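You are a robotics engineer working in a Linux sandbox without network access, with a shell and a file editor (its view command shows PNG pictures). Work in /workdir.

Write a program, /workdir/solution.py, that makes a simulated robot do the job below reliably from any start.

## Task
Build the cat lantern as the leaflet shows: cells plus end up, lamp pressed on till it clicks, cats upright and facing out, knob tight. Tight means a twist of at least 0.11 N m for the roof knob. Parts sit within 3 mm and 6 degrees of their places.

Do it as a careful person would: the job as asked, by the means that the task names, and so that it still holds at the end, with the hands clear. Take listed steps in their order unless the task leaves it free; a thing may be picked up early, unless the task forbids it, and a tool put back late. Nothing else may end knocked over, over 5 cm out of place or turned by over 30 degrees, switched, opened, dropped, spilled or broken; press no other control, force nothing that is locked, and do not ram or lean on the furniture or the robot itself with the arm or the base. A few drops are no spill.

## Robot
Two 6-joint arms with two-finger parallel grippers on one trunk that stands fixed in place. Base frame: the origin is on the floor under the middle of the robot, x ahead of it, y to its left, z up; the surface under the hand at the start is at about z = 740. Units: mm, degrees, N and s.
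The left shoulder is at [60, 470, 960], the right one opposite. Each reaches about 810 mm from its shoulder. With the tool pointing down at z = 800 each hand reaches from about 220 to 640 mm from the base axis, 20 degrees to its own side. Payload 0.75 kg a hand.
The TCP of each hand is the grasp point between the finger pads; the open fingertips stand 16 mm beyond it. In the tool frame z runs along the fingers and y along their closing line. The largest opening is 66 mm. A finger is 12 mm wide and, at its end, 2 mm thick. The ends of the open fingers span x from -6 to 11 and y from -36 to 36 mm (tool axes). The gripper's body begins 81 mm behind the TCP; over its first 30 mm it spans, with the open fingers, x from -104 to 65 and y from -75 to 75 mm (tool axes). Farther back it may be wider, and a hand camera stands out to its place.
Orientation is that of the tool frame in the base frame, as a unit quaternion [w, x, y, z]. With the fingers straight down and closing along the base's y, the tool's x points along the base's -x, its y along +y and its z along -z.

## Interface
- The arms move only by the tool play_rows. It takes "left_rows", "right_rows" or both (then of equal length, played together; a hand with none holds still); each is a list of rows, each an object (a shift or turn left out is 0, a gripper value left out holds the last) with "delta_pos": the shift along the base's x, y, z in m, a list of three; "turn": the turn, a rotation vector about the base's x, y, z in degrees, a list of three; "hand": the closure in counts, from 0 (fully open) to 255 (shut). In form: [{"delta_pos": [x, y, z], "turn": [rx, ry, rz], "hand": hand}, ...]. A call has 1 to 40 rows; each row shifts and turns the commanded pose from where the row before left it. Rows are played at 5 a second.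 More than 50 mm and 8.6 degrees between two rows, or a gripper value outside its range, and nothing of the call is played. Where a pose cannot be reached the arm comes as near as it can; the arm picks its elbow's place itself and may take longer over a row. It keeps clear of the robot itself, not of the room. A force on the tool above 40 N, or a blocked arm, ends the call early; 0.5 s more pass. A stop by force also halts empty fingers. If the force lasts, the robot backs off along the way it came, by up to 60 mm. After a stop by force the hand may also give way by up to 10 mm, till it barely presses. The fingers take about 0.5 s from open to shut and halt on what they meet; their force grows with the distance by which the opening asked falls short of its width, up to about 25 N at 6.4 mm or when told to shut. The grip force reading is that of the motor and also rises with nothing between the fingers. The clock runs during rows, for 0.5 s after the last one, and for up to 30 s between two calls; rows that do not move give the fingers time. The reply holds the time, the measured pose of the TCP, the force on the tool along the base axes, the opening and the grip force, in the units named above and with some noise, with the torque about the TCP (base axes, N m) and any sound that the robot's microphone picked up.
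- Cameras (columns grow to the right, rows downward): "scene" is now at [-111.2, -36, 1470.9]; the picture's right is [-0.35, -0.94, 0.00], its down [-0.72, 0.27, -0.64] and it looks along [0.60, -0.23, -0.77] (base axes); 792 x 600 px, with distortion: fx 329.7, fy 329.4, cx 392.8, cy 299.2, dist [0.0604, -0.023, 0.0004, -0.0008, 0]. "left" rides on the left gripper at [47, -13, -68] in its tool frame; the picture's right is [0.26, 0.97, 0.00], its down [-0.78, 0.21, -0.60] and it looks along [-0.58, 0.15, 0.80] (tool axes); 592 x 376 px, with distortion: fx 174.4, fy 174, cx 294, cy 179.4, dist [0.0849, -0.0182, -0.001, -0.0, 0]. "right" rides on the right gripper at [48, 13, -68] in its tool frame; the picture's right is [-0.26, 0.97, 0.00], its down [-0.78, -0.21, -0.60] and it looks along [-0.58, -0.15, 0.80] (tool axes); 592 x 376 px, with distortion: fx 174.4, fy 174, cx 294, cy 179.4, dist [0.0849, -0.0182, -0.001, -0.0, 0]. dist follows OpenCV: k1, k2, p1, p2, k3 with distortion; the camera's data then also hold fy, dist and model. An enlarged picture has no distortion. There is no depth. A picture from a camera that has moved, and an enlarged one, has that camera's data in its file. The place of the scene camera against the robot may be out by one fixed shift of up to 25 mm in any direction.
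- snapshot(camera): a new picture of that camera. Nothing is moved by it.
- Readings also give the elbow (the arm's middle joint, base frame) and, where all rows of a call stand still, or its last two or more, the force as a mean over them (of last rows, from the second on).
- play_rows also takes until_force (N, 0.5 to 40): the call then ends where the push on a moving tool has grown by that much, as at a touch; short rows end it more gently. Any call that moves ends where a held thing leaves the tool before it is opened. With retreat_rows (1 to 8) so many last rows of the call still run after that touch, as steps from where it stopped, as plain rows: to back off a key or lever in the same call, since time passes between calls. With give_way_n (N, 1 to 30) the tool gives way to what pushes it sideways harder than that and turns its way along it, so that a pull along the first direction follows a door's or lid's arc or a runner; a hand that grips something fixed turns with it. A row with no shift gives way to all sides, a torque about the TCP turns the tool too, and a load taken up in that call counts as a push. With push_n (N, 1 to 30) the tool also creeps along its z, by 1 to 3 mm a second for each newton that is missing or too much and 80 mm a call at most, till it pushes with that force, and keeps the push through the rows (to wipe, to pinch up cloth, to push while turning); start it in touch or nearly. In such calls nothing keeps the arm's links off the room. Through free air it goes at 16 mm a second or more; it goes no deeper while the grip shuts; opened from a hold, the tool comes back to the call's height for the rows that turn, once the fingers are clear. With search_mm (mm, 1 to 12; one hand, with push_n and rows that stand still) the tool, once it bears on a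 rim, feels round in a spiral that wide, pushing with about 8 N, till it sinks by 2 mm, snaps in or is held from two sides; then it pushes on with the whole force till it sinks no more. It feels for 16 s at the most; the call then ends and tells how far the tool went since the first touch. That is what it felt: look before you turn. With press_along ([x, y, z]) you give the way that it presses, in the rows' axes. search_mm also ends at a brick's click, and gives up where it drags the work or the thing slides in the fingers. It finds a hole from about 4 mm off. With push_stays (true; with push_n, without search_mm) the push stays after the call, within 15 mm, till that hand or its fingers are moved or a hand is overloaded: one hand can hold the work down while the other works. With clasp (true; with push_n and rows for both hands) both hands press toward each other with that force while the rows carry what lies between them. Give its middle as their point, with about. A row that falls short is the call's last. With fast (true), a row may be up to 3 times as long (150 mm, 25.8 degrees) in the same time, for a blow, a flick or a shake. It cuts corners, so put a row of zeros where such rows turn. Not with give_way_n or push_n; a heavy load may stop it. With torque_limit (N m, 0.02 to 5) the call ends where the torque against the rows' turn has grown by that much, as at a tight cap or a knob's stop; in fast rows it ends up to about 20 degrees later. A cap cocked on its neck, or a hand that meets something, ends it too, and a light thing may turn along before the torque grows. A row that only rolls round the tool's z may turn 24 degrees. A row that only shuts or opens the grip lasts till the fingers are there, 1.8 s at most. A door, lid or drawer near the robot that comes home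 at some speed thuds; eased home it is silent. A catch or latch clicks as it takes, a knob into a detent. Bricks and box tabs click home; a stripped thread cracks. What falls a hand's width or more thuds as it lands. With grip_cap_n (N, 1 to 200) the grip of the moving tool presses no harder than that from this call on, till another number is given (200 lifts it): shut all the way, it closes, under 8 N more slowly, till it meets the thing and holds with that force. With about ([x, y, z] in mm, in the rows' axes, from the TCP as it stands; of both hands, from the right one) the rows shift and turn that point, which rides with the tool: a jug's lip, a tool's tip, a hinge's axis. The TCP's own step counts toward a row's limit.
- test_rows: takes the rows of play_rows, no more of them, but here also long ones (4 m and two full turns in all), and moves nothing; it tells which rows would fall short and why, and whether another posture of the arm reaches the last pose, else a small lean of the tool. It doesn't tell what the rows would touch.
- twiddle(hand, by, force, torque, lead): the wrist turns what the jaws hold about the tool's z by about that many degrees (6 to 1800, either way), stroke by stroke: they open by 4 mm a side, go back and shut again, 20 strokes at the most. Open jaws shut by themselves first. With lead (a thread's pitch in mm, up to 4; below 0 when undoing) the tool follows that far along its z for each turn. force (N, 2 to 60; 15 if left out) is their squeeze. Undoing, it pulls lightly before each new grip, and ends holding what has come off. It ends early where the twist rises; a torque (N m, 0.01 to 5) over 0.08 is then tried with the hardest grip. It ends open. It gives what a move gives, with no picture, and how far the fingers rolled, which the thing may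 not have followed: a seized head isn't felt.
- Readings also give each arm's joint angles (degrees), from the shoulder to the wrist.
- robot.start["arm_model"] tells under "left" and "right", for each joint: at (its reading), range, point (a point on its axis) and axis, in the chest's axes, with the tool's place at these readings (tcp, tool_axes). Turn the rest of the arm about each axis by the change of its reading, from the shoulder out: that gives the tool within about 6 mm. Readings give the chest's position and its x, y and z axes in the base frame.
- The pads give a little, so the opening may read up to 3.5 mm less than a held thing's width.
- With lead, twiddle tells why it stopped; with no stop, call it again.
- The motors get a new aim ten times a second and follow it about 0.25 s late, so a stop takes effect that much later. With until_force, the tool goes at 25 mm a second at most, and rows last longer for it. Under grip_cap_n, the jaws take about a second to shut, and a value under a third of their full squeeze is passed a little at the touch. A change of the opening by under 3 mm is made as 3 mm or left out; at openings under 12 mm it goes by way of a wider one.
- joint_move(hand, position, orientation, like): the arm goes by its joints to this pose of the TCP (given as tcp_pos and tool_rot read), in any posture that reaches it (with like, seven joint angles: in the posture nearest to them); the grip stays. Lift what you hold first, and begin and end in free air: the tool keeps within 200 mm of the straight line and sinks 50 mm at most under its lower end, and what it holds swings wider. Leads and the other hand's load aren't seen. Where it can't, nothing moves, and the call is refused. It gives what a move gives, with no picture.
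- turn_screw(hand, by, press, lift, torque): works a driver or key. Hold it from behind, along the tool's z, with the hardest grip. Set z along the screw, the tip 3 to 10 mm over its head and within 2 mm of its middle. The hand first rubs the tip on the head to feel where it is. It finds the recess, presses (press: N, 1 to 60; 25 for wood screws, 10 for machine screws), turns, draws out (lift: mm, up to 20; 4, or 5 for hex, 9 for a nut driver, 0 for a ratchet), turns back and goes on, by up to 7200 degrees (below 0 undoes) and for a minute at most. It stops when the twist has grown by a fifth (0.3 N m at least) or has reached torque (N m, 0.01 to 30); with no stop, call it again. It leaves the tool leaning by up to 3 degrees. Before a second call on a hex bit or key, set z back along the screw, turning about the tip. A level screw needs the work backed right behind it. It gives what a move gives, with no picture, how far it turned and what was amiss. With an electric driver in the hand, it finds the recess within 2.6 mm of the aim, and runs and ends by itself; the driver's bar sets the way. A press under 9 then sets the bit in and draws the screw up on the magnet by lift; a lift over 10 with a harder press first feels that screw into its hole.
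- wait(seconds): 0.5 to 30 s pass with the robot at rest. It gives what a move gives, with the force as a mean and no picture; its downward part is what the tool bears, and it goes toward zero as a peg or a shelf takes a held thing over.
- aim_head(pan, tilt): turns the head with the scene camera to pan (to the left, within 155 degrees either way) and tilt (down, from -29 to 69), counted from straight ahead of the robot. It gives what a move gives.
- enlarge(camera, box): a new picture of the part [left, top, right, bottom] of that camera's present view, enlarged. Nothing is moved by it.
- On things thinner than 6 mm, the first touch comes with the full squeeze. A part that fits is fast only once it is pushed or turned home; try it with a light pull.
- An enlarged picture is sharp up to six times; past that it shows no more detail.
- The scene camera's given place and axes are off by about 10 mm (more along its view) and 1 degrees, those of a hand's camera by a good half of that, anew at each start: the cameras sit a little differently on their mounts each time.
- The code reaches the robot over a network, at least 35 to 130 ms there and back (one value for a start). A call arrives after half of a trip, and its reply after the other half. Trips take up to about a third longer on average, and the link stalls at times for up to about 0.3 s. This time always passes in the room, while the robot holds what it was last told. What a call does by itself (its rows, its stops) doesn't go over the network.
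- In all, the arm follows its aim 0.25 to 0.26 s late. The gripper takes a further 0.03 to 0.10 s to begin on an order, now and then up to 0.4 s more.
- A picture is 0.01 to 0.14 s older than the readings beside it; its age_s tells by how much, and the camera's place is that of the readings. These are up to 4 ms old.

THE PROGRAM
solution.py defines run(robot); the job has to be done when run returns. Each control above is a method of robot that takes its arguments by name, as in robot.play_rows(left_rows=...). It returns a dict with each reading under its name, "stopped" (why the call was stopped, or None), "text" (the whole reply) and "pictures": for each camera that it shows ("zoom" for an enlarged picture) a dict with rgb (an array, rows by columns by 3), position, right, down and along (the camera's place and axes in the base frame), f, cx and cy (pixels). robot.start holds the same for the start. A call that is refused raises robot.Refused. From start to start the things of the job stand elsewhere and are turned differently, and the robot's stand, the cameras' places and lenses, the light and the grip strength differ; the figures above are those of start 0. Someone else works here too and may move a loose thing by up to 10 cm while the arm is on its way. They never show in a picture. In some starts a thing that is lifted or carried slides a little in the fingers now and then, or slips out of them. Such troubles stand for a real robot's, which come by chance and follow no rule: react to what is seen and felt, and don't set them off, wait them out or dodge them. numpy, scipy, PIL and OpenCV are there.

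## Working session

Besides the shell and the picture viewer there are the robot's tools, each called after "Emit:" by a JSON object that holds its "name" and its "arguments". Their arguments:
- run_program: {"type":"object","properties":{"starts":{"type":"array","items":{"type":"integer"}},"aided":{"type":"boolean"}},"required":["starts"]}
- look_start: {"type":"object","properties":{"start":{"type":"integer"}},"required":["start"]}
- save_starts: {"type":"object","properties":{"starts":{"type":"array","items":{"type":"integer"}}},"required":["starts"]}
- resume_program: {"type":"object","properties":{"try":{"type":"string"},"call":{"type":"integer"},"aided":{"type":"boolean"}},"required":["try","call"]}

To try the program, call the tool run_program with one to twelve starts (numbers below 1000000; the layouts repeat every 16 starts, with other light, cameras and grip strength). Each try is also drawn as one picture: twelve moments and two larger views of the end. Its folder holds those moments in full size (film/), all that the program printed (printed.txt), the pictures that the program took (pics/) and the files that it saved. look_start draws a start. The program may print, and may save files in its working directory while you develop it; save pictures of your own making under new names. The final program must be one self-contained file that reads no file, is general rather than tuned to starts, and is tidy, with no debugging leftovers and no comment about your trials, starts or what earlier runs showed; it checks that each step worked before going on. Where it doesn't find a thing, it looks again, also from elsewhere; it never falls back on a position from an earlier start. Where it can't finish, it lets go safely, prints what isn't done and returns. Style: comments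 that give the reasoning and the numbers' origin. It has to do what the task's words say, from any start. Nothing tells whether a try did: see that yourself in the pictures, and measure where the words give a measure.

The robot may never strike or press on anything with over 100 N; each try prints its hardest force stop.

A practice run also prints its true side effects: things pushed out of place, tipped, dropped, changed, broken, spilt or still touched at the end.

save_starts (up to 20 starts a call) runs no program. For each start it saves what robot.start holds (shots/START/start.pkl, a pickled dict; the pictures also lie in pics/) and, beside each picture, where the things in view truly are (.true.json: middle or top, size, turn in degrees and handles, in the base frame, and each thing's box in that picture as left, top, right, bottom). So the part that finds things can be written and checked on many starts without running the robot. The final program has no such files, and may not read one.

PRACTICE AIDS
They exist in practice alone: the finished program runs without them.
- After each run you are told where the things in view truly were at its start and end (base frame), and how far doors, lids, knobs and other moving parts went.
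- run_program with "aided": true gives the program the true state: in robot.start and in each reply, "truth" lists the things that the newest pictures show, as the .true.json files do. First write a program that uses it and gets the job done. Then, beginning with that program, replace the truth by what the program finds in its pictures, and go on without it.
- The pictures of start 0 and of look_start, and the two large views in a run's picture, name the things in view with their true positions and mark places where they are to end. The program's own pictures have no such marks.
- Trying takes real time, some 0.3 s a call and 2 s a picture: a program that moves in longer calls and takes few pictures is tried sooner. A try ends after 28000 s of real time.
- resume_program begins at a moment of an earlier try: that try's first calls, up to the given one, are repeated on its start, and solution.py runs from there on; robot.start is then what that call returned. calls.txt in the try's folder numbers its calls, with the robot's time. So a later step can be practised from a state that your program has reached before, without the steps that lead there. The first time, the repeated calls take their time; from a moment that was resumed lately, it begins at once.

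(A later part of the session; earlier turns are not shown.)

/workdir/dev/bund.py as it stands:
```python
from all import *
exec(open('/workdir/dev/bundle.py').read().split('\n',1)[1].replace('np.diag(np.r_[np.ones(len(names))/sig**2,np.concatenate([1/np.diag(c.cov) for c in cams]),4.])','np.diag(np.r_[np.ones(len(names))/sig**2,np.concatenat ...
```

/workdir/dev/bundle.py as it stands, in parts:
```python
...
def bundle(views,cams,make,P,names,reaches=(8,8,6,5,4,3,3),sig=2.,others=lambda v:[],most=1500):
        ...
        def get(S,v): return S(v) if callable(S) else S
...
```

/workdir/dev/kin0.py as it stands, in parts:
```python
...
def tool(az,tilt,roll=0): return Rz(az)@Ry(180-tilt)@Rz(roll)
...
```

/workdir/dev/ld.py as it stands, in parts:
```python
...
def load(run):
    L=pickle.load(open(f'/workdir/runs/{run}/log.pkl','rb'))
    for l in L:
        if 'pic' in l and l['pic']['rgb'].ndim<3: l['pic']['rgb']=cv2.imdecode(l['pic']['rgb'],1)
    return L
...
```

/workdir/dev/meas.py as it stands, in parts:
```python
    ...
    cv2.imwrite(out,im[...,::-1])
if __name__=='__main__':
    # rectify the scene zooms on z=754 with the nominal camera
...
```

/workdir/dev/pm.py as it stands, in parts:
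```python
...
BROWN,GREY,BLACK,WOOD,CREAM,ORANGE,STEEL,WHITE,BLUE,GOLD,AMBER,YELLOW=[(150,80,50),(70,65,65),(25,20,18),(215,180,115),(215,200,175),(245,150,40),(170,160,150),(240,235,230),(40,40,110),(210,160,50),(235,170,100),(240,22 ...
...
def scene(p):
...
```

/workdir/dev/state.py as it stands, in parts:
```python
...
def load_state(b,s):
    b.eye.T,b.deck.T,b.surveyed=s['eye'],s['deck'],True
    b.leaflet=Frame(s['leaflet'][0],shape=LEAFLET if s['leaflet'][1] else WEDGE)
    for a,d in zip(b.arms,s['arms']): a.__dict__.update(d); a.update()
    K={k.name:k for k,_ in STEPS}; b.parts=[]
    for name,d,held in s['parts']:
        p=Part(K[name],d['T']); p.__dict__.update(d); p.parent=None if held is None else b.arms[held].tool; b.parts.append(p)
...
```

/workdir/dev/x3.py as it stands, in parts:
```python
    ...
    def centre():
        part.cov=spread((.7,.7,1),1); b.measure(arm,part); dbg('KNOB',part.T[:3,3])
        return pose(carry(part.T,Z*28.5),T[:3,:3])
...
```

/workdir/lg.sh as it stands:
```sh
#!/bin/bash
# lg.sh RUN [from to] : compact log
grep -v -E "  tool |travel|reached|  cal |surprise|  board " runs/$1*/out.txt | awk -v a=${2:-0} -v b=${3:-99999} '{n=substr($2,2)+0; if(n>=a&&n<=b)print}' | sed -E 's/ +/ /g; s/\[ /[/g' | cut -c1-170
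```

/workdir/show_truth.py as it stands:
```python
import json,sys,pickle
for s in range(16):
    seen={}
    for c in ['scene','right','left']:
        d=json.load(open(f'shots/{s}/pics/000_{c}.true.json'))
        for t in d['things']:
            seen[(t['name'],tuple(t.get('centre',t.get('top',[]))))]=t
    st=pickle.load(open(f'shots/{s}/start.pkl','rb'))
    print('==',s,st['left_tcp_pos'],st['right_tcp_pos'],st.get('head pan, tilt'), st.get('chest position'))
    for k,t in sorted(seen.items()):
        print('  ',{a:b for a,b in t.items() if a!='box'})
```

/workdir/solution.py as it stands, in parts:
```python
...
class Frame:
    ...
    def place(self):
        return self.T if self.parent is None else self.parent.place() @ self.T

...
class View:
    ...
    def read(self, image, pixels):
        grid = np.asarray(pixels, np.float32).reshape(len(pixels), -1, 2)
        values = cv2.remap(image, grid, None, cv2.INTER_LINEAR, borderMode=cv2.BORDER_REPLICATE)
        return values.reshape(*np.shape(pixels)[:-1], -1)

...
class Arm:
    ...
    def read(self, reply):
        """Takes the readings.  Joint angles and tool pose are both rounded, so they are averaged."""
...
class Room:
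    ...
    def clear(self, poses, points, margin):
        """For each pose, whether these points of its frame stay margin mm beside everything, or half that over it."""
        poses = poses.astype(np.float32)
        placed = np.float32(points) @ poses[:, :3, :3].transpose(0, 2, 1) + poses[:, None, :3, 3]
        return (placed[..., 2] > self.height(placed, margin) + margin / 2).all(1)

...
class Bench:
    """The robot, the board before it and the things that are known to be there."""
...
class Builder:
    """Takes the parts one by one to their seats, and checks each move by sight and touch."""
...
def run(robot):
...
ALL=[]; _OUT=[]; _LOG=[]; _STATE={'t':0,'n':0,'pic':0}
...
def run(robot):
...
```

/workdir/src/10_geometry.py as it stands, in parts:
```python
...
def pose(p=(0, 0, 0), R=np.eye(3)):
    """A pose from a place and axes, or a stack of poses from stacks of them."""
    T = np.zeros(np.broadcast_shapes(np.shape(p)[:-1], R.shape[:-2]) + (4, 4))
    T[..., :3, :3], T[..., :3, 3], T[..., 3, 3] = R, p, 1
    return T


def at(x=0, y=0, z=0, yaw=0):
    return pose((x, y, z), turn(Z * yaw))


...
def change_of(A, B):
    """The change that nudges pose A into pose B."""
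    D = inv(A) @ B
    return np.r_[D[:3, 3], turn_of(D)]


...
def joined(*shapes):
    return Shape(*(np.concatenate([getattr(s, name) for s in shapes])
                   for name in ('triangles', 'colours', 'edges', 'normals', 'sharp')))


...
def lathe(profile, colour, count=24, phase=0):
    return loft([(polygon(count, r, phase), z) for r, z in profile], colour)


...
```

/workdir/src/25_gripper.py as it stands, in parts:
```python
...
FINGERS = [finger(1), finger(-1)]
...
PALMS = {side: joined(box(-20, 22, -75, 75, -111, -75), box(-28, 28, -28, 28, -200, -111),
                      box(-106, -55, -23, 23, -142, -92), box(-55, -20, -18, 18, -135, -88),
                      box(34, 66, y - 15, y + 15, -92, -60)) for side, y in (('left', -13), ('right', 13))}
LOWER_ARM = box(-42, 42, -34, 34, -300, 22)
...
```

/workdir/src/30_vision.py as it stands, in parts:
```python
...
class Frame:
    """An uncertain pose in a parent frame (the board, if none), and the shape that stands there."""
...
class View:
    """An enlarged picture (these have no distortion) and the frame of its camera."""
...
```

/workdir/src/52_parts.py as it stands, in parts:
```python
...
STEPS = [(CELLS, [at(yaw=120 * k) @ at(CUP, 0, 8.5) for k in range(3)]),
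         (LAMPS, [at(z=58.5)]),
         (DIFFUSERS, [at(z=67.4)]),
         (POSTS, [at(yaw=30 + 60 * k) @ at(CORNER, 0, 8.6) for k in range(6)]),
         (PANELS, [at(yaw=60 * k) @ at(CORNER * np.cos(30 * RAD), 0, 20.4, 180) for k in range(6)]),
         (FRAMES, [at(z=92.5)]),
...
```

```bash
cd /workdir && grep -v -E "  tool |  cal |  board " runs/018_start32/out.txt | awk '{n=substr($2,2)+0; if(n>=664&&n<=700)print}' | sed -E 's/ +/ /g; s/\[ /[/g' | cut -c1-150; echo; ./lg.sh 018_start39 805 832; grep -c "  board " runs/018_start{32,36,39,40,42}/out.txt; grep "  board " runs/018_start{32,39,40,42}/out.txt | cut -c1-130
```

```text
1183.2 #664 measure panel [(0.68, 131), (0.88, 207)] [0.39 -2.02 -1.49 -3.24 3.04 -3.17]
1186.4 #668 measure panel [(0.89, 134), (0.94, 208)] [-1.37 1.77 1.86 3.19 -0.26 3.35]
1189.6 #672 measure panel [(0.88, 134), (0.89, 208)] [0. 0. -0.06 -0.03 0.03 0.04]
1193.5 #673 reached 14 [-2.1 0.62 -14.79 -0.13 -0.16 -0.03] [-2.5 -3.1 0.8]
1195.5 #674 reached 0 [-1.27 -0.69 -1.32 -0.18 -0.07 -0.08] [-6.1 -8.3 -0.1]
1197.1 #675 reached 0 [-1.32 -0.9 -1.14 -0.1 -0.18 -0.09] [-4.3 -5.7 0.9]
1198.7 #676 reached 0 [-1.26 -0.9 -1.21 -0.09 -0.14 -0.13] [-2.7 -2.5 -0.9]
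1200.3 #677 reached 0 [0.22 -1.53 -1.03 0.12 0.14 0.38] [-4.1 -4.6 -1.4]
1201.9 #678 reached 0 [3.04 -0.31 0.4 0.07 0.33 0.33] [-3.5 -6.1 -1.2]
1204.0 #679 TROUBLE the fingers did not get hold of the panel
1204.0 #679 CHOSE panel [-5.42 244.93 35.81] left tilt 45.00 [0. 12. 62.]
1204.0 #679 travel right 1 [-5.7 -29.96 116.7 1. 83.31 -5.73] 
1212.2 #681 travel left 1 [-16.32 21.67 117.35 -67.88 51.74 -65.13] 
1217.5 #685 measure panel [(0.83, 134), (0.94, 220)] [0.13 -0.01 -0.22 0.06 0.04 -0.09]
1221.4 #686 reached 14 [-0.66 0.95 -13.97 0.04 -0.01 -0.08] [-1.3 -0.4 -3.3]
1223.4 #687 reached 0 [-0.95 1.36 0.63 -0.04 -0.01 0.04] [-3.5 1.6 -1.9]
1225.0 #688 reached 0 [-0.44 0.74 0.23 -0.12 -0.07 -0.16] [0.6 0.7 -1.5]
1226.3 #689 gripped panel 1.90 [-0.46 0.23 0.13 0. -0.09 -0.17] [0.1 0. -0.3]
1228.5 #690 bring left inf 0 inf 9.79
1228.5 #690 travel left 1 [-55.97 11. 105.4 -18.49 23.97 -131.13] 
1232.1 #691 surprise left 15.27 [0.16 -0.27 0.34 -0.99 0.29 1.3 ] [1 1 1 1 1 1]
1232.1 #694 measure panel [(0.9, 125), (0.93, 221)] [0.14 -0.74 -0.85 -0.41 -0.56 -0.04]
1234.7 #695 travel right 1 [58.82 4.24 107.85 8.62 25.89 -45.15] 
1239.4 #699 measure panel [(0.89, 124), (0.87, 247)] [-1.27 0.97 1.04 0.24 0.26 -0.22]
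1243.2 #700 reached 14 [0.36 -0.11 -13.98 0.18 -0.11 -0.19] [-3. -3.5 -2.5]

1281.7 #809 measure roof [(0.83, 432), (0.88, 389)] [0.23 -0.63 -0.21 -0.07 0.01 -0. ]
1281.7 #809 SEATED roof [-0.62 -0.49 -0.21 -0.07 0.01 -0.22]
1281.7 #809 CHOSE knob [-118.32 -54.81 13.5 ] right tilt 0.00 [0. 0. 17.5]
1293.9 #814 measure knob [(0.08, 90), (0.2, 162)] [4.85 2.95 0.13 -0.13 -0.03 -1.01]
1293.9 #817 measure knob [(0.33, 91), (0.22, 176)] [9.2 -4.97 8.09 -2.4 8.37 3.26]
1293.9 #817 TROUBLE the knob is not where it was
1326.6 #831 found knob 0.66 [-59.53 -103.96 13.36] 0.92
1326.6 #831 CHOSE knob [-59.53 -103.96 13.36] right tilt 15.00 [-0. -0. 17.5]
runs/018_start32/out.txt:17
runs/018_start36/out.txt:84
runs/018_start39/out.txt:23
runs/018_start40/out.txt:10
runs/018_start42/out.txt:23
runs/018_start32/out.txt: 253.3 #101   board 0.76 [-0.48 -0.23 -0.    0.    0.   -0.02]
runs/018_start32/out.txt: 351.5 #154   board 0.77 [-0.45 -0.21 -0.    0.    0.   -0.01]
runs/018_start32/out.txt: 440.4 #206   board 0.77 [-0.45 -0.29 -0.    0.    0.   -0.01]
runs/018_start32/out.txt: 493.1 #240   board 0.73 [-0.4  -0.04 -0.   -0.   -0.   -0.  ]
runs/018_start32/out.txt: 526.8 #257   board 0.78 [-0.39  0.06 -0.   -0.   -0.   -0.01]
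runs/018_start32/out.txt: 567.6 #289   board 0.80 [-0.35  0.05 -0.   -0.   -0.   -0.  ]
runs/018_start32/out.txt: 683.9 #323   board 0.73 [-0.37  0.03 -0.   -0.   -0.    0.02]
runs/018_start32/out.txt: 727.6 #356   board 0.75 [-0.37  0.01 -0.   -0.    0.    0.02]
runs/018_start32/out.txt: 778.0 #391   board 0.79 [-0.29 -0.08 -0.   -0.    0.    0.01]
runs/018_start32/out.txt: 824.1 #427   board 0.74 [-0.37 -0.11 -0.   -0.    0.    0.02]
runs/018_start32/out.txt: 881.5 #466   board 0.77 [-0.46 -0.05 -0.   -0.    0.   -0.01]
runs/018_start32/out.txt: 923.3 #498   board 0.79 [-0.42 -0.05 -0.   -0.    0.    0.  ]
runs/018_start32/out.txt: 994.2 #539   board 0.72 [-0.54 -0.12 -0.   -0.    0.    0.06]
runs/018_start32/out.txt:1057.2 #580   board 0.84 [-0.57 -0.05 -0.   -0.   -0.    0.08]
runs/018_start32/out.txt:1113.9 #617   board 0.79 [-0.13 -0.1  -0.   -0.    0.    0.05]
runs/018_start32/out.txt:1168.4 #655   board 0.75 [-0.14 -0.1  -0.   -0.    0.    0.05]
runs/018_start32/out.txt:1287.2 #729   board 0.79 [-0.38 -0.12 -0.   -0.    0.   -0.03]
runs/018_start39/out.txt: 215.8 #84   board 0.75 [-0.31 -0.1  -0.    0.    0.    0.02]
runs/018_start39/out.txt: 278.7 #124   board 0.79 [-0.51 -0.29 -0.    0.    0.   -0.  ]
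runs/018_start39/out.txt: 364.8 #176   board 0.79 [-0.48 -0.43 -0.    0.    0.    0.01]
runs/018_start39/out.txt: 407.1 #210   board 0.80 [-0.48 -0.27 -0.    0.    0.    0.01]
runs/018_start39/out.txt: 437.1 #229   board 0.77 [-0.35 -0.09 -0.    0.    0.    0.02]
runs/018_start39/out.txt: 475.5 #261   board 0.78 [-0.26 -0.05 -0.    0.   -0.    0.02]
runs/018_start39/out.txt: 521.5 #292   board 0.77 [-0.28 -0.08 -0.    0.   -0.    0.02]
runs/018_start39/out.txt: 626.6 #328   board 0.79 [-0.27 -0.18 -0.    0.   -0.    0.02]
runs/018_start39/out.txt: 666.5 #360   board 0.80 [-0.35 -0.2  -0.    0.    0.    0.01]
runs/018_start39/out.txt: 713.9 #396   board 0.80 [-0.36 -0.22 -0.    0.    0.    0.02]
runs/018_start39/out.txt: 758.6 #429   board 0.78 [-0.3  -0.22 -0.    0.   -0.    0.03]
runs/018_start39/out.txt: 802.8 #466   board 0.79 [-0.38 -0.16 -0.    0.    0.    0.03]
runs/018_start39/out.txt: 859.6 #505   board 0.75 [-0.55 -0.2  -0.    0.    0.    0.06]
runs/018_start39/out.txt: 921.4 #547   board 0.80 [-0.51 -0.19 -0.    0.    0.    0.05]
runs/018_start39/out.txt: 973.6 #586   board 0.81 [-0.51 -0.2  -0.    0.    0.    0.06]
runs/018_start39/out.txt:1025.9 #626   board 0.83 [-0.55 -0.19 -0.    0.    0.    0.05]
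runs/018_start39/out.txt:1116.0 #687   board 0.80 [-0.64 -0.18 -0.    0.    0.    0.06]
runs/018_start39/out.txt:1197.2 #743   board 0.82 [ 0.25 -0.12 -0.    0.   -0.   -0.06]
runs/018_start39/out.txt:1240.9 #775   board 0.82 [ 0.25 -0.13 -0.    0.    0.   -0.05]
runs/018_start39/out.txt:1281.7 #806   board 0.82 [ 0.26 -0.12 -0.    0.   -0.   -0.05]
runs/018_start39/out.txt:1303.0 #819   board 0.83 [ 0.29 -0.14 -0.    0.    0.   -0.04]
runs/018_start39/out.txt:1386.0 #866   board 0.81 [-0.42 -0.18 -0.    0.    0.   -0.01]
runs/018_start39/out.txt:1702.0 #1015   board 0.82 [-0.47 -0.25 -0.    0.   -0.   -0.02]
runs/018_start40/out.txt: 200.7 #80   board 0.79 [-0.38 -0.18 -0.    0.   -0.    0.05]
runs/018_start40/out.txt: 214.4 #90   board 0.78 [-0.38 -0.14 -0.    0.   -0.    0.05]
runs/018_start40/out.txt: 235.0 #107   board 0.77 [-0.41  0.09 -0.   -0.   -0.    0.04]
runs/018_start40/out.txt: 318.6 #157   board 0.80 [-0.57 -0.25 -0.   -0.   -0.   -0.03]
runs/018_start40/out.txt: 404.3 #209   board 0.79 [-0.55 -0.54  0.    0.    0.   -0.02]
runs/018_start40/out.txt: 619.3 #337   board 0.79 [ 0.15  0.24  0.   -0.   -0.    0.03]
runs/018_start40/out.txt: 672.4 #370   board 0.79 [ 0.14  0.49 -0.   -0.   -0.    0.08]
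runs/018_start40/out.txt: 727.1 #406   board 0.79 [-0.09 -0.12 -0.   -0.   -0.   -0.06]
runs/018_start40/out.txt: 778.7 #439   board 0.80 [-0.15 -0.11 -0.   -0.   -0.   -0.08]
runs/018_start40/out.txt:1187.5 #714   board 0.83 [ 0.16 -0.17 -0.   -0.   -0.   -0.11]
runs/018_start42/out.txt: 200.4 #82   board 0.77 [-0.47  0.12 -0.   -0.   -0.    0.03]
runs/018_start42/out.txt: 249.6 #112   board 0.79 [-0.53  0.12 -0.   -0.   -0.    0.03]
runs/018_start42/out.txt: 269.5 #129   board 0.78 [-0.54  0.13 -0.   -0.   -0.    0.03]
runs/018_start42/out.txt: 322.2 #162   board 0.79 [-0.54 -0.44 -0.    0.    0.    0.01]
runs/018_start42/out.txt: 375.6 #196   board 0.77 [-0.49  0.08 -0.   -0.   -0.    0.03]
runs/018_start42/out.txt: 405.7 #212   board 0.79 [-0.51  0.05 -0.   -0.    0.    0.01]
runs/018_start42/out.txt: 442.7 #243   board 0.79 [-0.48 -0.02 -0.   -0.    0.    0.01]
runs/018_start42/out.txt: 498.1 #279   board 0.78 [-0.52 -0.15 -0.   -0.    0.    0.03]
runs/018_start42/out.txt: 539.0 #311   board 0.77 [-0.51 -0.07 -0.   -0.   -0.    0.03]
runs/018_start42/out.txt: 644.5 #345   board 0.78 [-0.51  0.01 -0.   -0.   -0.    0.03]
runs/018_start42/out.txt: 687.0 #377   board 0.76 [-0.51 -0.04 -0.   -0.   -0.    0.02]
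runs/018_start42/out.txt: 728.8 #409   board 0.80 [-0.51 -0.16 -0.   -0.   -0.    0.02]
runs/018_start42/out.txt: 770.0 #441   board 0.80 [-0.49 -0.12 -0.   -0.   -0.    0.02]
runs/018_start42/out.txt: 840.3 #482   board 0.78 [-0.37 -0.09 -0.   -0.   -0.    0.02]
runs/018_start42/out.txt: 894.0 #520   board 0.77 [-0.45 -0.16 -0.   -0.   -0.    0.03]
runs/018_start42/out.txt: 955.7 #563   board 0.77 [-0.56 -0.16  0.   -0.   -0.    0.04]
runs/018_start42/out.txt:1019.2 #606   board 0.82 [-0.56 -0.11  0.    0.   -0.    0.04]
runs/018_start42/out.txt:1075.3 #647   board 0.78 [-0.57 -0.1  -0.   -0.   -0.    0.03]
runs/018_start42/out.txt:1162.3 #706   board 0.81 [-0.53 -0.13 -0.   -0.    0.   -0.01]
runs/018_start42/out.txt:1203.0 #737   board 0.83 [-0.43 -0.11 -0.   -0.    0.    0.02]
runs/018_start42/out.txt:1247.8 #772   board 0.83 [-0.52 -0.14 -0.   -0.   -0.   -0.  ]
runs/018_start42/out.txt:1298.5 #805   board 0.83 [-0.53 -0.15 -0.   -0.    0.   -0.01]
runs/018_start42/out.txt:1740.5 #1069   board 0.82 [-0.49 -0.19 -0.   -0.   -0.    0.01]
```

```bash
cd /workdir && cat dev/replay.py dev/state.py ov.py; ls runs/018_start36/pics | sed -n '1,12p'; ls runs/018_start36/o08[89]*; python - <<'E'
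import json,glob
for f in glob.glob('shots/0/pics/*scene.true.json'):
    for t in json.load(open(f)):
        if 'knob' in str(t): print(t)
E
```

```text
# replay.py RUN : reruns runs/RUN/solution.py on its log, and saves states.pkl at each fill
import sys,glob,pickle,re,os,cv2
d=glob.glob('/workdir/runs/'+sys.argv[1])[0]
src=open(d+'/solution.py').read().split('# ---- dev harness')[0]
exec(src); exec(open('/workdir/dev/state.py').read()); ALL=[]
def dbg(*a): pass
def keep(*a): pass
L=pickle.load(open(d+'/log.pkl','rb')); files=sorted(glob.glob(d+'/pics/*_zoom.png'),key=lambda f:int(f.split('/')[-1].split('_')[0]))
class R:
    start=L[0][2]; n=0; k=0; Refused=KeyError
    def __getattr__(s,name):
        def g(**k):
            s.n+=1; nm,kk,r=L[s.n]
            if nm!=name or (name=='enlarge' and k!=kk): print('differs at',s.n,k,kk)
            assert nm==name
            if name=='enlarge': r['pictures']['zoom']['rgb']=cv2.imread(files[s.k])[...,::-1].copy(); s.k+=1
            return r
        return g
r=R(); S={}; fill=Builder.fill
def f(self,o): S[r.n]=dump_state(self.bench); pickle.dump(S,open(d+'/states.pkl','wb')); fill(self,o)
Builder.fill=f
try: run(r)
finally: print(sorted(S))

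# ---- dev: state snapshots for resume_program
import pickle, base64, zlib
def slim(start):
    s={a:b for a,b in start.items() if a!='pictures'}
    s['pictures']={a:dict({x:y for x,y in p.items() if x!='rgb'},shape=np.shape(p['rgb'])) for a,p in start['pictures'].items()}
    return s
def dump_state(b):
    return pickle.loads(pickle.dumps(dict(start=slim(b.robot.start),eye=b.eye.T,deck=b.deck.T,leaflet=(b.leaflet.T,b.leaflet.shape is LEAFLET),
        arms=[{k:v for k,v in a.__dict__.items() if isinstance(v,(np.ndarray,float,int)) or k=='sightings'} for a in b.arms],
        parts=[(p.kind.name,{k:v for k,v in p.__dict__.items() if k not in('kind','shape','points','parent')},[a.tool for a in b.arms].index(p.parent) if p.parent else None) for p in b.parts])))
def load_state(b,s):
    b.eye.T,b.deck.T,b.surveyed=s['eye'],s['deck'],True
    b.leaflet=Frame(s['leaflet'][0],shape=LEAFLET if s['leaflet'][1] else WEDGE)
    for a,d in zip(b.arms,s['arms']): a.__dict__.update(d); a.update()
    K={k.name:k for k,_ in STEPS}; b.parts=[]
    for name,d,held in s['parts']:
        p=Part(K[name],d['T']); p.__dict__.update(d); p.parent=None if held is None else b.arms[held].tool; b.parts.append(p)
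def fat(start):
    for p in start['pictures'].values(): p['rgb']=np.zeros(p['shape'],np.uint8)
    return start
import sys,glob,cv2,numpy as np
# ov.py run out cols scale first last [step] : sheet of overlay pictures by call number
run,out,cols,sc,a,b=sys.argv[1],sys.argv[2],int(sys.argv[3]),float(sys.argv[4]),int(sys.argv[5]),int(sys.argv[6])
d=glob.glob('/workdir/runs/'+run+'*')[0]
fs=sorted(glob.glob(d+'/o[0-9]*_*.jpg'),key=lambda f:[int(x) for x in f.split('/')[-1][1:-4].split('_')])
fs=[f for f in fs if a<=int(f.split('/')[-1][1:5])<=b]
W=int(592*sc);H=int(400*sc); S=np.zeros((H*((len(fs)+cols-1)//cols),W*cols,3),'u1')
for k,f in enumerate(fs):
    im=cv2.imread(f); s=min(W/im.shape[1],H/im.shape[0]); im=cv2.resize(im,(int(im.shape[1]*s),int(im.shape[0]*s)),interpolation=cv2.INTER_AREA if s<1 else cv2.INTER_CUBIC)
    S[k//cols*H:k//cols*H+im.shape[0],k%cols*W:k%cols*W+im.shape[1]]=im
cv2.imwrite('/workdir/pics/'+out+'.png',S); print(len(fs))
000_left.json
000_left.png
000_right.json
000_right.png
000_scene.json
000_scene.png
005_zoom.json
005_zoom.png
008_zoom.json
008_zoom.png
010_zoom.json
010_zoom.png
runs/018_start36/o0886_298.jpg
runs/018_start36/o0886_299.jpg
runs/018_start36/o0891_300.jpg
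runs/018_start36/o0891_301.jpg
runs/018_start36/o0891_302.jpg
runs/018_start36/o0897_303.jpg
runs/018_start36/o0897_304.jpg
runs/018_start36/o0897_305.jpg
```

```bash
cd /workdir && python ov.py 018_start36 a 3 1.1 891 897; python show_truth.py 2>/dev/null | grep -i knob | head -3
```

```text
6
```

View /workdir/pics/a.png

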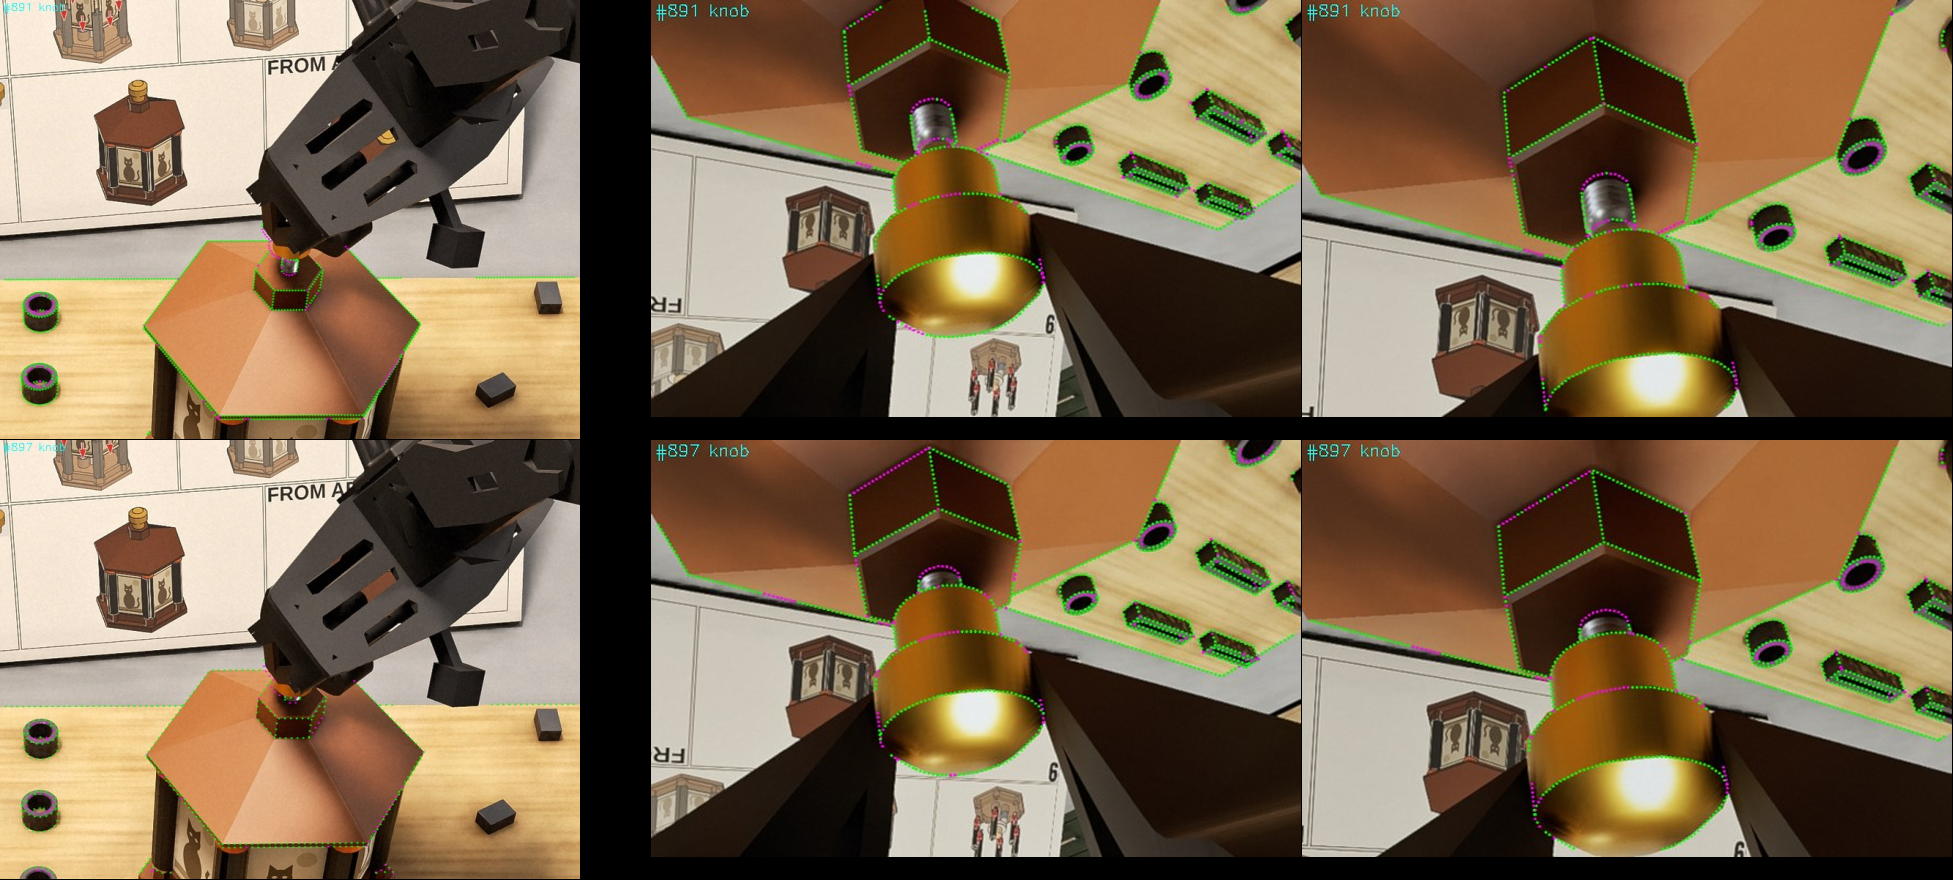

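```bash
cd /workdir && cat dev/bundle.py dev/all.py; ls dev; python - <<'E'
import json,glob
f=glob.glob('/workdir/shots/0/pics/*true.json'); print(f)
for g in f:
    d=json.load(open(g))
    for t in (d if isinstance(d,list) else d.get('things',d)):
        if 'knob' in str(t) or 'roof' in str(t): print(t)
E
```

```text
from pm import *
def attach(o):
    # edge index and fraction of each sample
    o.ei=np.zeros(len(o.points),int); o.et=np.zeros(len(o.points))
    for k,t in enumerate(o.things):
        m=np.flatnonzero(o.owner==k)
        if not len(m): continue
        q=carry(inv(t.place())@o.view.camera.place(),o.points[m]); e=t.shape.edges
        d=e[:,1]-e[:,0]; s=np.clip(((q[:,None]-e[:,0])*d).sum(2)/np.maximum((d*d).sum(1),1e-9),0,1)
        j=np.argmin(norm(q[:,None]-e[:,0]-s[...,None]*d,axis=2),1)
        o.ei[m]=j; o.et[m]=s[np.arange(len(m)),j]
def pix(o,things):
    W=np.zeros((len(o.points),3))
    for k,t in enumerate(things):
        m=o.owner==k
        if m.any():
            e=t.shape.edges[o.ei[m]]; W[m]=carry(t.place(),e[:,0]+o.et[m,None]*(e[:,1]-e[:,0]))
    return o.view.project(W)
def bundle(views,cams,make,P,names,reaches=(8,8,6,5,4,3,3),sig=2.,others=lambda v:[],most=1500):
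    # make(P) -> list of things, or function view -> list of things
    P0=dict(P); T0=[c.T for c in cams]
    for reach in reaches:
        def get(S,v): return S(v) if callable(S) else S
        S=make(P); Sd=[make({**P,n:P[n]+.02}) for n in names]
        Js=[];offs=[];ws=[];ns=[]
        for v in views:
            o=Outline(v,get(S,v),others(v),most=most)
            if len(o.pixels)<5: continue
            attach(o); p0=pix(o,get(S,v))
            Jp=np.array([((pix(o,get(s,v))-p0)*o.normal).sum(1)/.02 for s in Sd]).T.reshape(len(p0),-1)
            g=v.read(v.gx,o.pixels[:,None])[:,0].sum(1)*o.normal[:,0]+v.read(v.gy,o.pixels[:,None])[:,0].sum(1)*o.normal[:,1]
            Js.append(np.c_[Jp,(o.motion(cams)*o.normal[...,None]).sum(1),np.sign(g)])
            a,b=o.candidates(reach); offs.append(a); ws.append(b); ns.append(o.noise)
        J=np.concatenate(Js); off=np.concatenate(offs); w=np.concatenate(ws); noise=np.concatenate(ns)[:,None]
        pri=np.diag(np.r_[np.ones(len(names))/sig**2,np.concatenate([1/np.diag(c.cov) for c in cams]),4.])
        step=np.zeros(len(pri))
        for slack in np.geomspace(reach/2,reach/8,12):
            miss=off-(J@step)[:,None]; like=w*np.exp(-.5*miss**2/(slack**2+noise**2))
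            sh=like/(like.sum(1,keepdims=True)+.1)/noise**2/8
            I=pri+(J*sh.sum(1)[:,None]).T@J; step=np.linalg.solve(I,J.T@(sh*off).sum(1)-pri@np.r_[[P[n]-P0[n] for n in names],np.ravel([change_of(a,c.T) for a,c in zip(T0,cams)]),0])
        for k,n in enumerate(names): P[n]+=step[k]
        for k,c in enumerate(cams): c.T=nudged(c.T,step[len(names)+6*k:][:6])
        miss=np.abs(off-(J@step)[:,None]); ok=((w>0)&(miss<1)).any(1)
        print('reach',reach,'agree %.3f'%ok.mean(),'bias %.2f'%step[-1])
    sd=np.sqrt(np.diag(np.linalg.inv(I)))
    print(' '.join('%s=%.2f(%.2f)'%(n,P[n],s) for n,s in zip(names,sd)))
import glob,pickle,time,json,sys,os,re
ALL=[]
def dbg(*a): pass
def keep(*a): pass
for _f in sorted(glob.glob('/workdir/src/*.py')): exec(compile(re.sub(r'(?m)^(\s*)#dbg ',r'\1',open(_f).read()),_f,'exec'))
np.set_printoptions(precision=2,suppress=True,linewidth=200)
def load(run):
    L=pickle.load(open(f'/workdir/runs/{run}/log.pkl','rb'))
    for l in L:
        if 'pic' in l and l['pic']['rgb'].ndim<3: l['pic']['rgb']=cv2.imdecode(l['pic']['rgb'],1)
    return L
def static():
    return [Frame(at(),shape=BOARD),Frame(at(),shape=BASE),Frame(at(*FRAME_REST),shape=FRAME)]+[Frame(at(*p,1,-90),shape=POST) for p in POST_HOLDERS]+[Frame(at(*p,.3)@pose(R=turn(Y*2.3)),shape=PANEL) for p in PANEL_RACKS]
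def overlay(v,things,others=(),sc=1,title=''):
    im=cv2.resize(v.rgb.astype('u1'),None,fx=sc,fy=sc,interpolation=cv2.INTER_CUBIC)
    o=Outline(v,list(things),list(others),most=3000); ok=o.agreement()
    for q,a in zip(o.pixels,ok):
        cv2.circle(im,tuple(np.round(((q+.5)*sc-.5)*8).astype(int)),6,(0,255,0) if a else (255,0,255),-1,cv2.LINE_AA,3)
    cv2.putText(im,title,(3,14),0,.5,(0,255,255),1)
    return im
def sheet(ims,out='/workdir/pics/a.png',cols=3):
    h=max(i.shape[0] for i in ims); w=max(i.shape[1] for i in ims)
    W=np.zeros((h*((len(ims)+cols-1)//cols),w*cols,3),'u1')
    for k,i in enumerate(ims): W[k//cols*h:k//cols*h+i.shape[0],k%cols*w:k%cols*w+i.shape[1]]=i
    cv2.imwrite(out,W[...,::-1])
class Fake:
    def __init__(s,n): s.start=pickle.load(open(f'/workdir/shots/{n}/start.pkl','rb'))
POST00={0:(382,42),1:(482,-8),2:(482,42),3:(432,92),4:(482,42),5:(382,-58),6:(482,-8),7:(432,-108),8:(432,42),9:(382,-58),10:(382,92),11:(432,-8),12:(432,92),13:(432,-8),14:(482,-58),15:(432,92)}
def origin(n): return np.array([POST00[n%16][0]+8,POST00[n%16][1]-122,754.])
def rundir(run):
    return (glob.glob(f'/workdir/keep/{run}*')+glob.glob(f'/workdir/runs/{run}*'))[0]
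class Log:
    def __init__(s,run):
        s.d=rundir(run); s.all=pickle.load(open(s.d+'/log.pkl','rb')); s.start=s.all[0][2]
        s.calls=[l for l in s.all if l[0]!='note']; s.notes=[l[1] for l in s.all if l[0]=='note']
    def pic(s,n):
        k=sum(c[0]=='enlarge' for c in s.calls[:n]); f=sorted(glob.glob(s.d+'/pics/*_zoom.png'),key=lambda f:int(f.split('/')[-1].split('_')[0]))[k]
        p=s.calls[n][2]['pictures']['zoom']; return dict(p,rgb=cv2.imread(f)[...,::-1].copy())
def survey(n):
    """scene views, hand views (frozen), truth of survey run of layout n"""
    L=Log('0*_start%d'%(16+n)); S=[]; H=[]
    for k in L.notes:
        v=View(L.pic(k['n']),Frame(k['cam'])); v.n=k['n']
        v.covers=[Frame(k['deck'],shape=DECK)]
        for T,w,F,side in zip(k['tools'],k['widths'],k['forearms'],('right','left')):
            v.covers+=[Frame(T@at(y=s*w/2),shape=f) for f,s in zip(FINGERS,(1,-1))]+[Frame(T,shape=PALMS[side]),Frame(F,shape=LOWER_ARM)]
        (S if k['tag']=='scene' else H).append(v)
    tr={(t['name'],tuple(t['centre'])):t for k in L.notes for t in L.calls[k['n']][2].get('truth',[]) if 'centre' in t}
    return S,H,list(tr.values()),L
a1.py
a2.py
a3.py
a4.py
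a5.py
a6.py
all.py
arms.pkl
b1.py
b2.py
b3.py
b4.py
b5.py
b6.py
b7.py
b8.py
bund.py
bundle.py
c1.py
cal.pkl
cams.pkl
cols.pkl
d1.py
d1a.txt
d1b.txt
d2.py
d3.py
d4.py
e0.py
e1.py
e2.py
harness.py
j1.pkl
j1.py
j2.py
j3.py
j4.py
j5.py
j6.py
k.py
kin0.py
lab0.pkl
lab1.pkl
lab10.pkl
lab11.pkl
lab12.pkl
lab13.pkl
lab14.pkl
lab15.pkl
lab2.pkl
lab3.pkl
lab4.pkl
lab5.pkl
lab6.pkl
lab7.pkl
lab8.pkl
lab9.pkl
ld.py
m1.py
m2.py
m3.py
meas.py
p1.pkl
p2.py
p2a.txt
p2b.txt
p3.py
p4.py
p5.py
pa.txt
pb.txt
pm.py
replay.py
state.py
x0.py
x1.py
x2.py
x3.py
x4.py
x5.py
['/workdir/shots/0/pics/000_scene.true.json', '/workdir/shots/0/pics/000_right.true.json', '/workdir/shots/0/pics/000_left.true.json']
```

```bash
cd /workdir && cat > dev/collect.py <<'E'
# collect.py RUN CALL : replays runs/RUN from the fill that begins at CALL, and saves each measure's views and poses to keep/m_RUN.pkl
import sys,glob,pickle,re,os,cv2
d=glob.glob('/workdir/runs/'+sys.argv[1])[0]; N=int(sys.argv[2]); END=int(sys.argv[3]) if len(sys.argv)>3 else 99999
src=open(d+'/solution.py').read().split('# ---- dev harness')[0]
exec(src); exec(open('/workdir/dev/state.py').read()); ALL=[]
def dbg(*a): pass
def keep(*a): pass
def mark(b): pass
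L=pickle.load(open(d+'/log.pkl','rb')); files=sorted(glob.glob(d+'/pics/*_zoom.png'),key=lambda f:int(f.split('/')[-1].split('_')[0]))
class R:
    start=L[0][2]; n=N; k=sum(l[0]=='enlarge' for l in L[:N+1]); Refused=KeyError
    def __getattr__(s,name):
        def g(**k):
            s.n+=1; nm,kk,r=L[s.n]
            if s.n>END: raise SystemExit
            if nm!=name: print('differs at',s.n,k,kk); raise SystemExit
            if name=='enlarge': r=dict(r,pictures={'zoom':dict(r['pictures']['zoom'],rgb=cv2.imread(files[s.k])[...,::-1].copy())}); s.k+=1
            return r
        return g
r=R(); S=pickle.load(open(d+'/states.pkl','rb'))[N]; M=[]
Builder.survey=lambda self: load_state(self.bench,S)
look=Bench.look; seen=[]
def lk(self,*a,**k): v=look(self,*a,**k); seen.append(v); return v
Bench.look=lk; meas=Bench.measure
def ms(self,arm,part,bearers=(),focus=None):
    seen.clear(); a=meas(self,arm,part,bearers,focus)
    M.append(dict(n=r.n,agree=a,side=arm.side,held=part.parent is arm.tool,kind=part.kind.name,tool=arm.tool.T,width=arm.width,forearm=arm.forearm.T,part=self.parts.index(part),
        parts=[(p.kind.name,p.place()) for p in self.parts],
        views=[dict(png=cv2.imencode('.png',v.rgb.astype('u1'))[1],f=v.f,cx=v.centre[0],cy=v.centre[1],cam=v.camera.place(),scene=v.camera is not arm.camera) for v in seen]))
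    seen.clear(); return a
Bench.measure=ms
try: run(r)
finally: pickle.dump(M,open('/workdir/keep/m_%s.pkl'%sys.argv[1],'wb')); print(len(M),r.n)
E
(python dev/collect.py 018_start32 859; python dev/collect.py 018_start39 831; python dev/collect.py 018_start36 873 898) & (python dev/collect.py 018_start40 918; python dev/collect.py 018_start42 775); wait; python - <<'E'
import json
print(json.load(open('/workdir/shots/0/pics/000_scene.true.json')))
E
```

```text
The lantern is built.
16 1063
The lantern is built.
18 1140
4 899
The lantern is built.
24 1073
{'time_s': 0.0, 'things': [{'name': 'alkaline cell', 'centre': [262.0, 258.0, 779.0], 'size': [14.0, 14.0, 50.0], 'yaw': -111.0, 'tilt': 0, 'foot_top_z': [754.0, 804.0], 'box': [184, 419, 204, 435]}, {'name': 'alkaline cell', 'centre': [338.0, 227.0, 779.0], 'size': [14.0, 14.0, 50.0], 'yaw': -43.0, 'tilt': 0, 'foot_top_z': [754.0, 804.0], 'box': [201, 381, 218, 396]}, {'name': 'alkaline cell', 'centre': [411.0, 197.0, 779.0], 'size': [14.0, 14.0, 50.0], 'yaw': 80.0, 'tilt': 0, 'foot_top_z': [754.0, 804.0], 'box': [215, 349, 226, 364]}, {'name': 'lamp diffuser', 'centre': [298.0, -52.0, 763.0], 'size': [27.0, 27.0, 18.0], 'yaw': -141.0, 'tilt': 0, 'foot_top_z': [754.0, 772.0], 'box': [335, 359, 346, 372]}, {'name': 'corner post', 'centre': [382.0, 92.0, 801.0], 'size': [17.0, 17.0, 90.0], 'yaw': -90.0, 'tilt': 0, 'foot_top_z': [755.0, 846.0], 'box': [260, 335, 277, 358]}, {'name': 'corner post', 'centre': [382.0, 42.0, 801.0], 'size': [17.0, 17.0, 90.0], 'yaw': -90.0, 'tilt': 0, 'foot_top_z': [755.0, 846.0], 'box': [283, 329, 297, 352]}, {'name': 'corner post', 'centre': [437.0, 92.0, 801.0], 'size': [17.0, 17.0, 90.0], 'yaw': -90.0, 'tilt': 0, 'foot_top_z': [755.0, 846.0], 'box': [257, 317, 273, 340]}, {'name': 'corner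 post', 'centre': [437.0, 42.0, 801.0], 'size': [17.0, 17.0, 90.0], 'yaw': -90.0, 'tilt': 0, 'foot_top_z': [755.0, 846.0], 'box': [279, 311, 293, 333]}, {'name': 'corner post', 'centre': [492.0, 92.0, 801.0], 'size': [17.0, 17.0, 90.0], 'yaw': -90.0, 'tilt': 0, 'foot_top_z': [755.0, 846.0], 'box': [255, 300, 270, 323]}, {'name': 'corner post', 'centre': [492.0, 42.0, 801.0], 'size': [17.0, 17.0, 90.0], 'yaw': -90.0, 'tilt': 0, 'foot_top_z': [755.0, 846.0], 'box': [276, 295, 289, 316]}, {'name': 'cat panel', 'centre': [383.0, 245.0, 789.0], 'size': [46.0, 3.0, 71.0], 'yaw': -90.0, 'tilt': 2, 'foot_top_z': [754.0, 825.0], 'box': [179, 359, 214, 381]}, {'name': 'cat panel', 'centre': [383.0, 165.0, 789.0], 'size': [46.0, 3.0, 71.0], 'yaw': -90.0, 'tilt': 2, 'foot_top_z': [754.0, 825.0], 'box': [219, 347, 251, 369]}, {'name': 'cat panel', 'centre': [438.0, 245.0, 789.0], 'size': [46.0, 3.0, 71.0], 'yaw': -90.0, 'tilt': 2, 'foot_top_z': [754.0, 825.0], 'box': [179, 339, 214, 361]}, {'name': 'cat panel', 'centre': [438.0, 165.0, 789.0], 'size': [46.0, 3.0, 71.0], 'yaw': -90.0, 'tilt': 2, 'foot_top_z': [754.0, 825.0], 'box': [219, 328, 249, 350]}, {'name': 'cat panel', 'centre': [493.0, 245.0, 789.0], 'size': [46.0, 3.0, 71.0], 'yaw': -90.0, 'tilt': 2, 'foot_top_z': [754.0, 825.0], 'box': [180, 320, 213, 342]}, {'name': 'cat panel', 'centre': [493.0, 165.0, 789.0], 'size': [46.0, 3.0, 71.0], 'yaw': -90.0, 'tilt': 2, 'foot_top_z': [754.0, 825.0], 'box': [217, 311, 247, 332]}]}Traceback (most recent call last):
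  File "/workdir/dev/collect.py", line 20, in <module>
    r=R(); S=pickle.load(open(d+'/states.pkl','rb'))[N]; M=[]
             ~~~~~~~~~~~~~~~~~~~~~~~~~~~~~~~~~~~~~~~^^^
KeyError: 831
```

```bash
cd /workdir && python dev/collect.py 018_start39 809; grep -l knob shots/*/pics/*true.json | head -3; python - <<'E'
import json,glob
for g in glob.glob('/workdir/shots/*/pics/*true.json'):
    for t in json.load(open(g))['things']:
        if 'knob' in t['name'] or 'roof' in t['name']: print(t)
E
cat > dev/k1.py <<'E'
exec(open('/workdir/dev/all.py').read())
exec(open('/workdir/dev/bundle.py').read().replace('from pm import *',''))
KIND={k.name:k for k,_ in STEPS}
def mview(m,v):
    w=View(dict(v,rgb=cv2.imdecode(v['png'],1)),Frame(v['cam'])); w.scene=v['scene']
    w.covers=[Frame(m['tool']@at(y=s*m['width']/2),shape=f) for f,s in zip(FINGERS,(1,-1))]+[Frame(m['tool'],shape=PALMS[m['side']]),Frame(m['forearm'],shape=LOWER_ARM)]
    return w
def knob(P): return lathe([(4.3,9),(4.3,.8),(5.1,0),(P['r0']-P['c0'],0),(P['r0'],P['c0']),(P['r0'],P['z1']),(P['r1'],P['z2']),(P['r1'],P['z3']),(P['r2'],P['z4']),(P['r3'],P['z5'])],GOLD)
def roof(P): return joined(lathe([(68,6.8),(68,9.3),(P['b'],P['zb']),(P['b'],P['zc']),(P['b2'],P['zt'])],BROWN,6,30),lathe([(P['s'],P['zt']),(P['s'],P['zs']-.6),(P['s']-.6,P['zs'])],STEEL,12))
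P=dict(r0=9.2,c0=.3,z1=9.6,r1=13.4,z2=12.4,z3=22.6,r2=9.6,z4=25.9,r3=4,z5=26.8,b=16,zb=33.9,zc=47,b2=15,zt=47.8,s=3.8,zs=56)
if __name__=='__main__':
  for run in sys.argv[1:]:
    M=pickle.load(open('/workdir/keep/m_018_start%s.pkl'%run,'rb'))
    for m in M:
        K=dict(m['parts']); D=change_of(pose(K['roof'][:3,3]),pose(K['knob'][:3,3]))
        print(run,m['n'],m['kind'],m['held'],len(m['views']),D[:3],'%.2f'%m['agree'])
E
python dev/k1.py 32 36 42
```

```text
The lantern is built.
18 1019
{'name': 'lantern roof', 'centre': [395.0, -466.0, 782.0], 'size': [136.0, 118.0, 56.0], 'yaw': -25.0, 'tilt': 0, 'foot_top_z': [754.0, 810.0], 'box': [508, 192, 563, 236]}
{'name': 'lantern roof', 'centre': [395.0, -466.0, 782.0], 'size': [136.0, 118.0, 56.0], 'yaw': -25.0, 'tilt': 0, 'foot_top_z': [754.0, 810.0], 'box': [116, 126, 187, 181]}
{'name': 'lantern roof', 'centre': [395.0, -466.0, 782.0], 'size': [136.0, 118.0, 56.0], 'yaw': -25.0, 'tilt': 0, 'foot_top_z': [754.0, 810.0]}
32 864 knob False 3 [ -30.77 -129.58  -93.53] 0.88
32 868 knob False 3 [ -31.26 -130.22  -93.94] 0.89
32 876 knob True 3 [ 2.52  1.05 72.93] 0.71
32 881 knob True 4 [ 0.06 -0.66 61.76] 0.74
32 887 knob True 4 [ 0.83  0.23 53.66] 0.78
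32 896 knob False 3 [ 0.12 -0.12 53.24] 0.85
32 902 knob False 3 [ 0.28  0.13 53.19] 0.87
32 906 knob False 3 [ 0.39  0.2  53.05] 0.89
32 920 knob False 3 [ 0.23  0.28 52.03] 0.87
32 924 knob False 3 [ 0.39  0.31 51.85] 0.88
32 937 knob False 3 [ 0.21 -0.06 50.86] 0.86
32 953 knob False 3 [ 0.28  0.11 49.7 ] 0.85
32 970 knob False 3 [ 0.95  0.59 48.14] 0.85
32 1003 knob False 3 [ 0.84  0.46 46.89] 0.88
32 1032 knob False 3 [ 0.53  0.64 45.78] 0.91
32 1062 knob False 3 [ 0.37  1.12 46.01] 0.86
36 878 knob False 3 [-231.28  -82.98 -100.27] 0.70
36 886 knob True 3 [ 2.23  2.08 72.39] 0.76
36 891 knob True 4 [ 0.98  1.53 61.15] 0.76
36 897 knob True 4 [ 2.29  1.6  53.85] 0.75
42 780 knob False 3 [ -35.5  -145.32  -94.66] 0.84
42 788 knob True 3 [-1.32  0.33 72.64] 0.68
42 793 knob True 4 [ 0.12  0.26 62.03] 0.72
42 799 knob True 4 [ 0.8   0.5  53.95] 0.74
42 808 knob False 3 [ 2.37  1.27 53.55] 0.85
42 813 knob False 3 [ 2.59  1.63 53.32] 0.86
42 817 knob False 3 [ 2.65  1.83 53.33] 0.88
42 830 knob False 3 [ 2.54  1.48 52.19] 0.84
42 834 knob False 3 [ 2.65  1.57 52.1 ] 0.87
42 849 knob False 3 [ 2.68  1.57 51.06] 0.83
42 853 knob False 3 [ 2.75  1.69 50.89] 0.83
42 866 knob False 3 [ 3.13  1.83 49.73] 0.84
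42 870 knob False 3 [ 3.23  1.95 49.67] 0.83
42 884 knob False 3 [ 3.09  1.44 48.65] 0.89
42 913 knob False 3 [ 2.87  2.   47.37] 0.87
42 917 knob False 3 [ 2.91  2.16 47.28] 0.89
42 949 knob False 3 [ 3.37  1.72 45.82] 0.90
42 953 knob False 3 [ 3.28  1.86 45.87] 0.88
42 984 knob False 3 [ 2.86  2.49 45.76] 0.89
42 988 knob False 3 [ 2.96  2.45 45.61] 0.88
42 1017 knob False 3 [ 2.68  2.22 45.87] 0.88
42 1048 knob False 3 [ 2.67  2.11 45.96] 0.88
42 1052 knob False 3 [ 2.66  2.08 45.99] 0.88
42 1072 knob False 3 [ 2.25  2.05 45.9 ] 0.89
```

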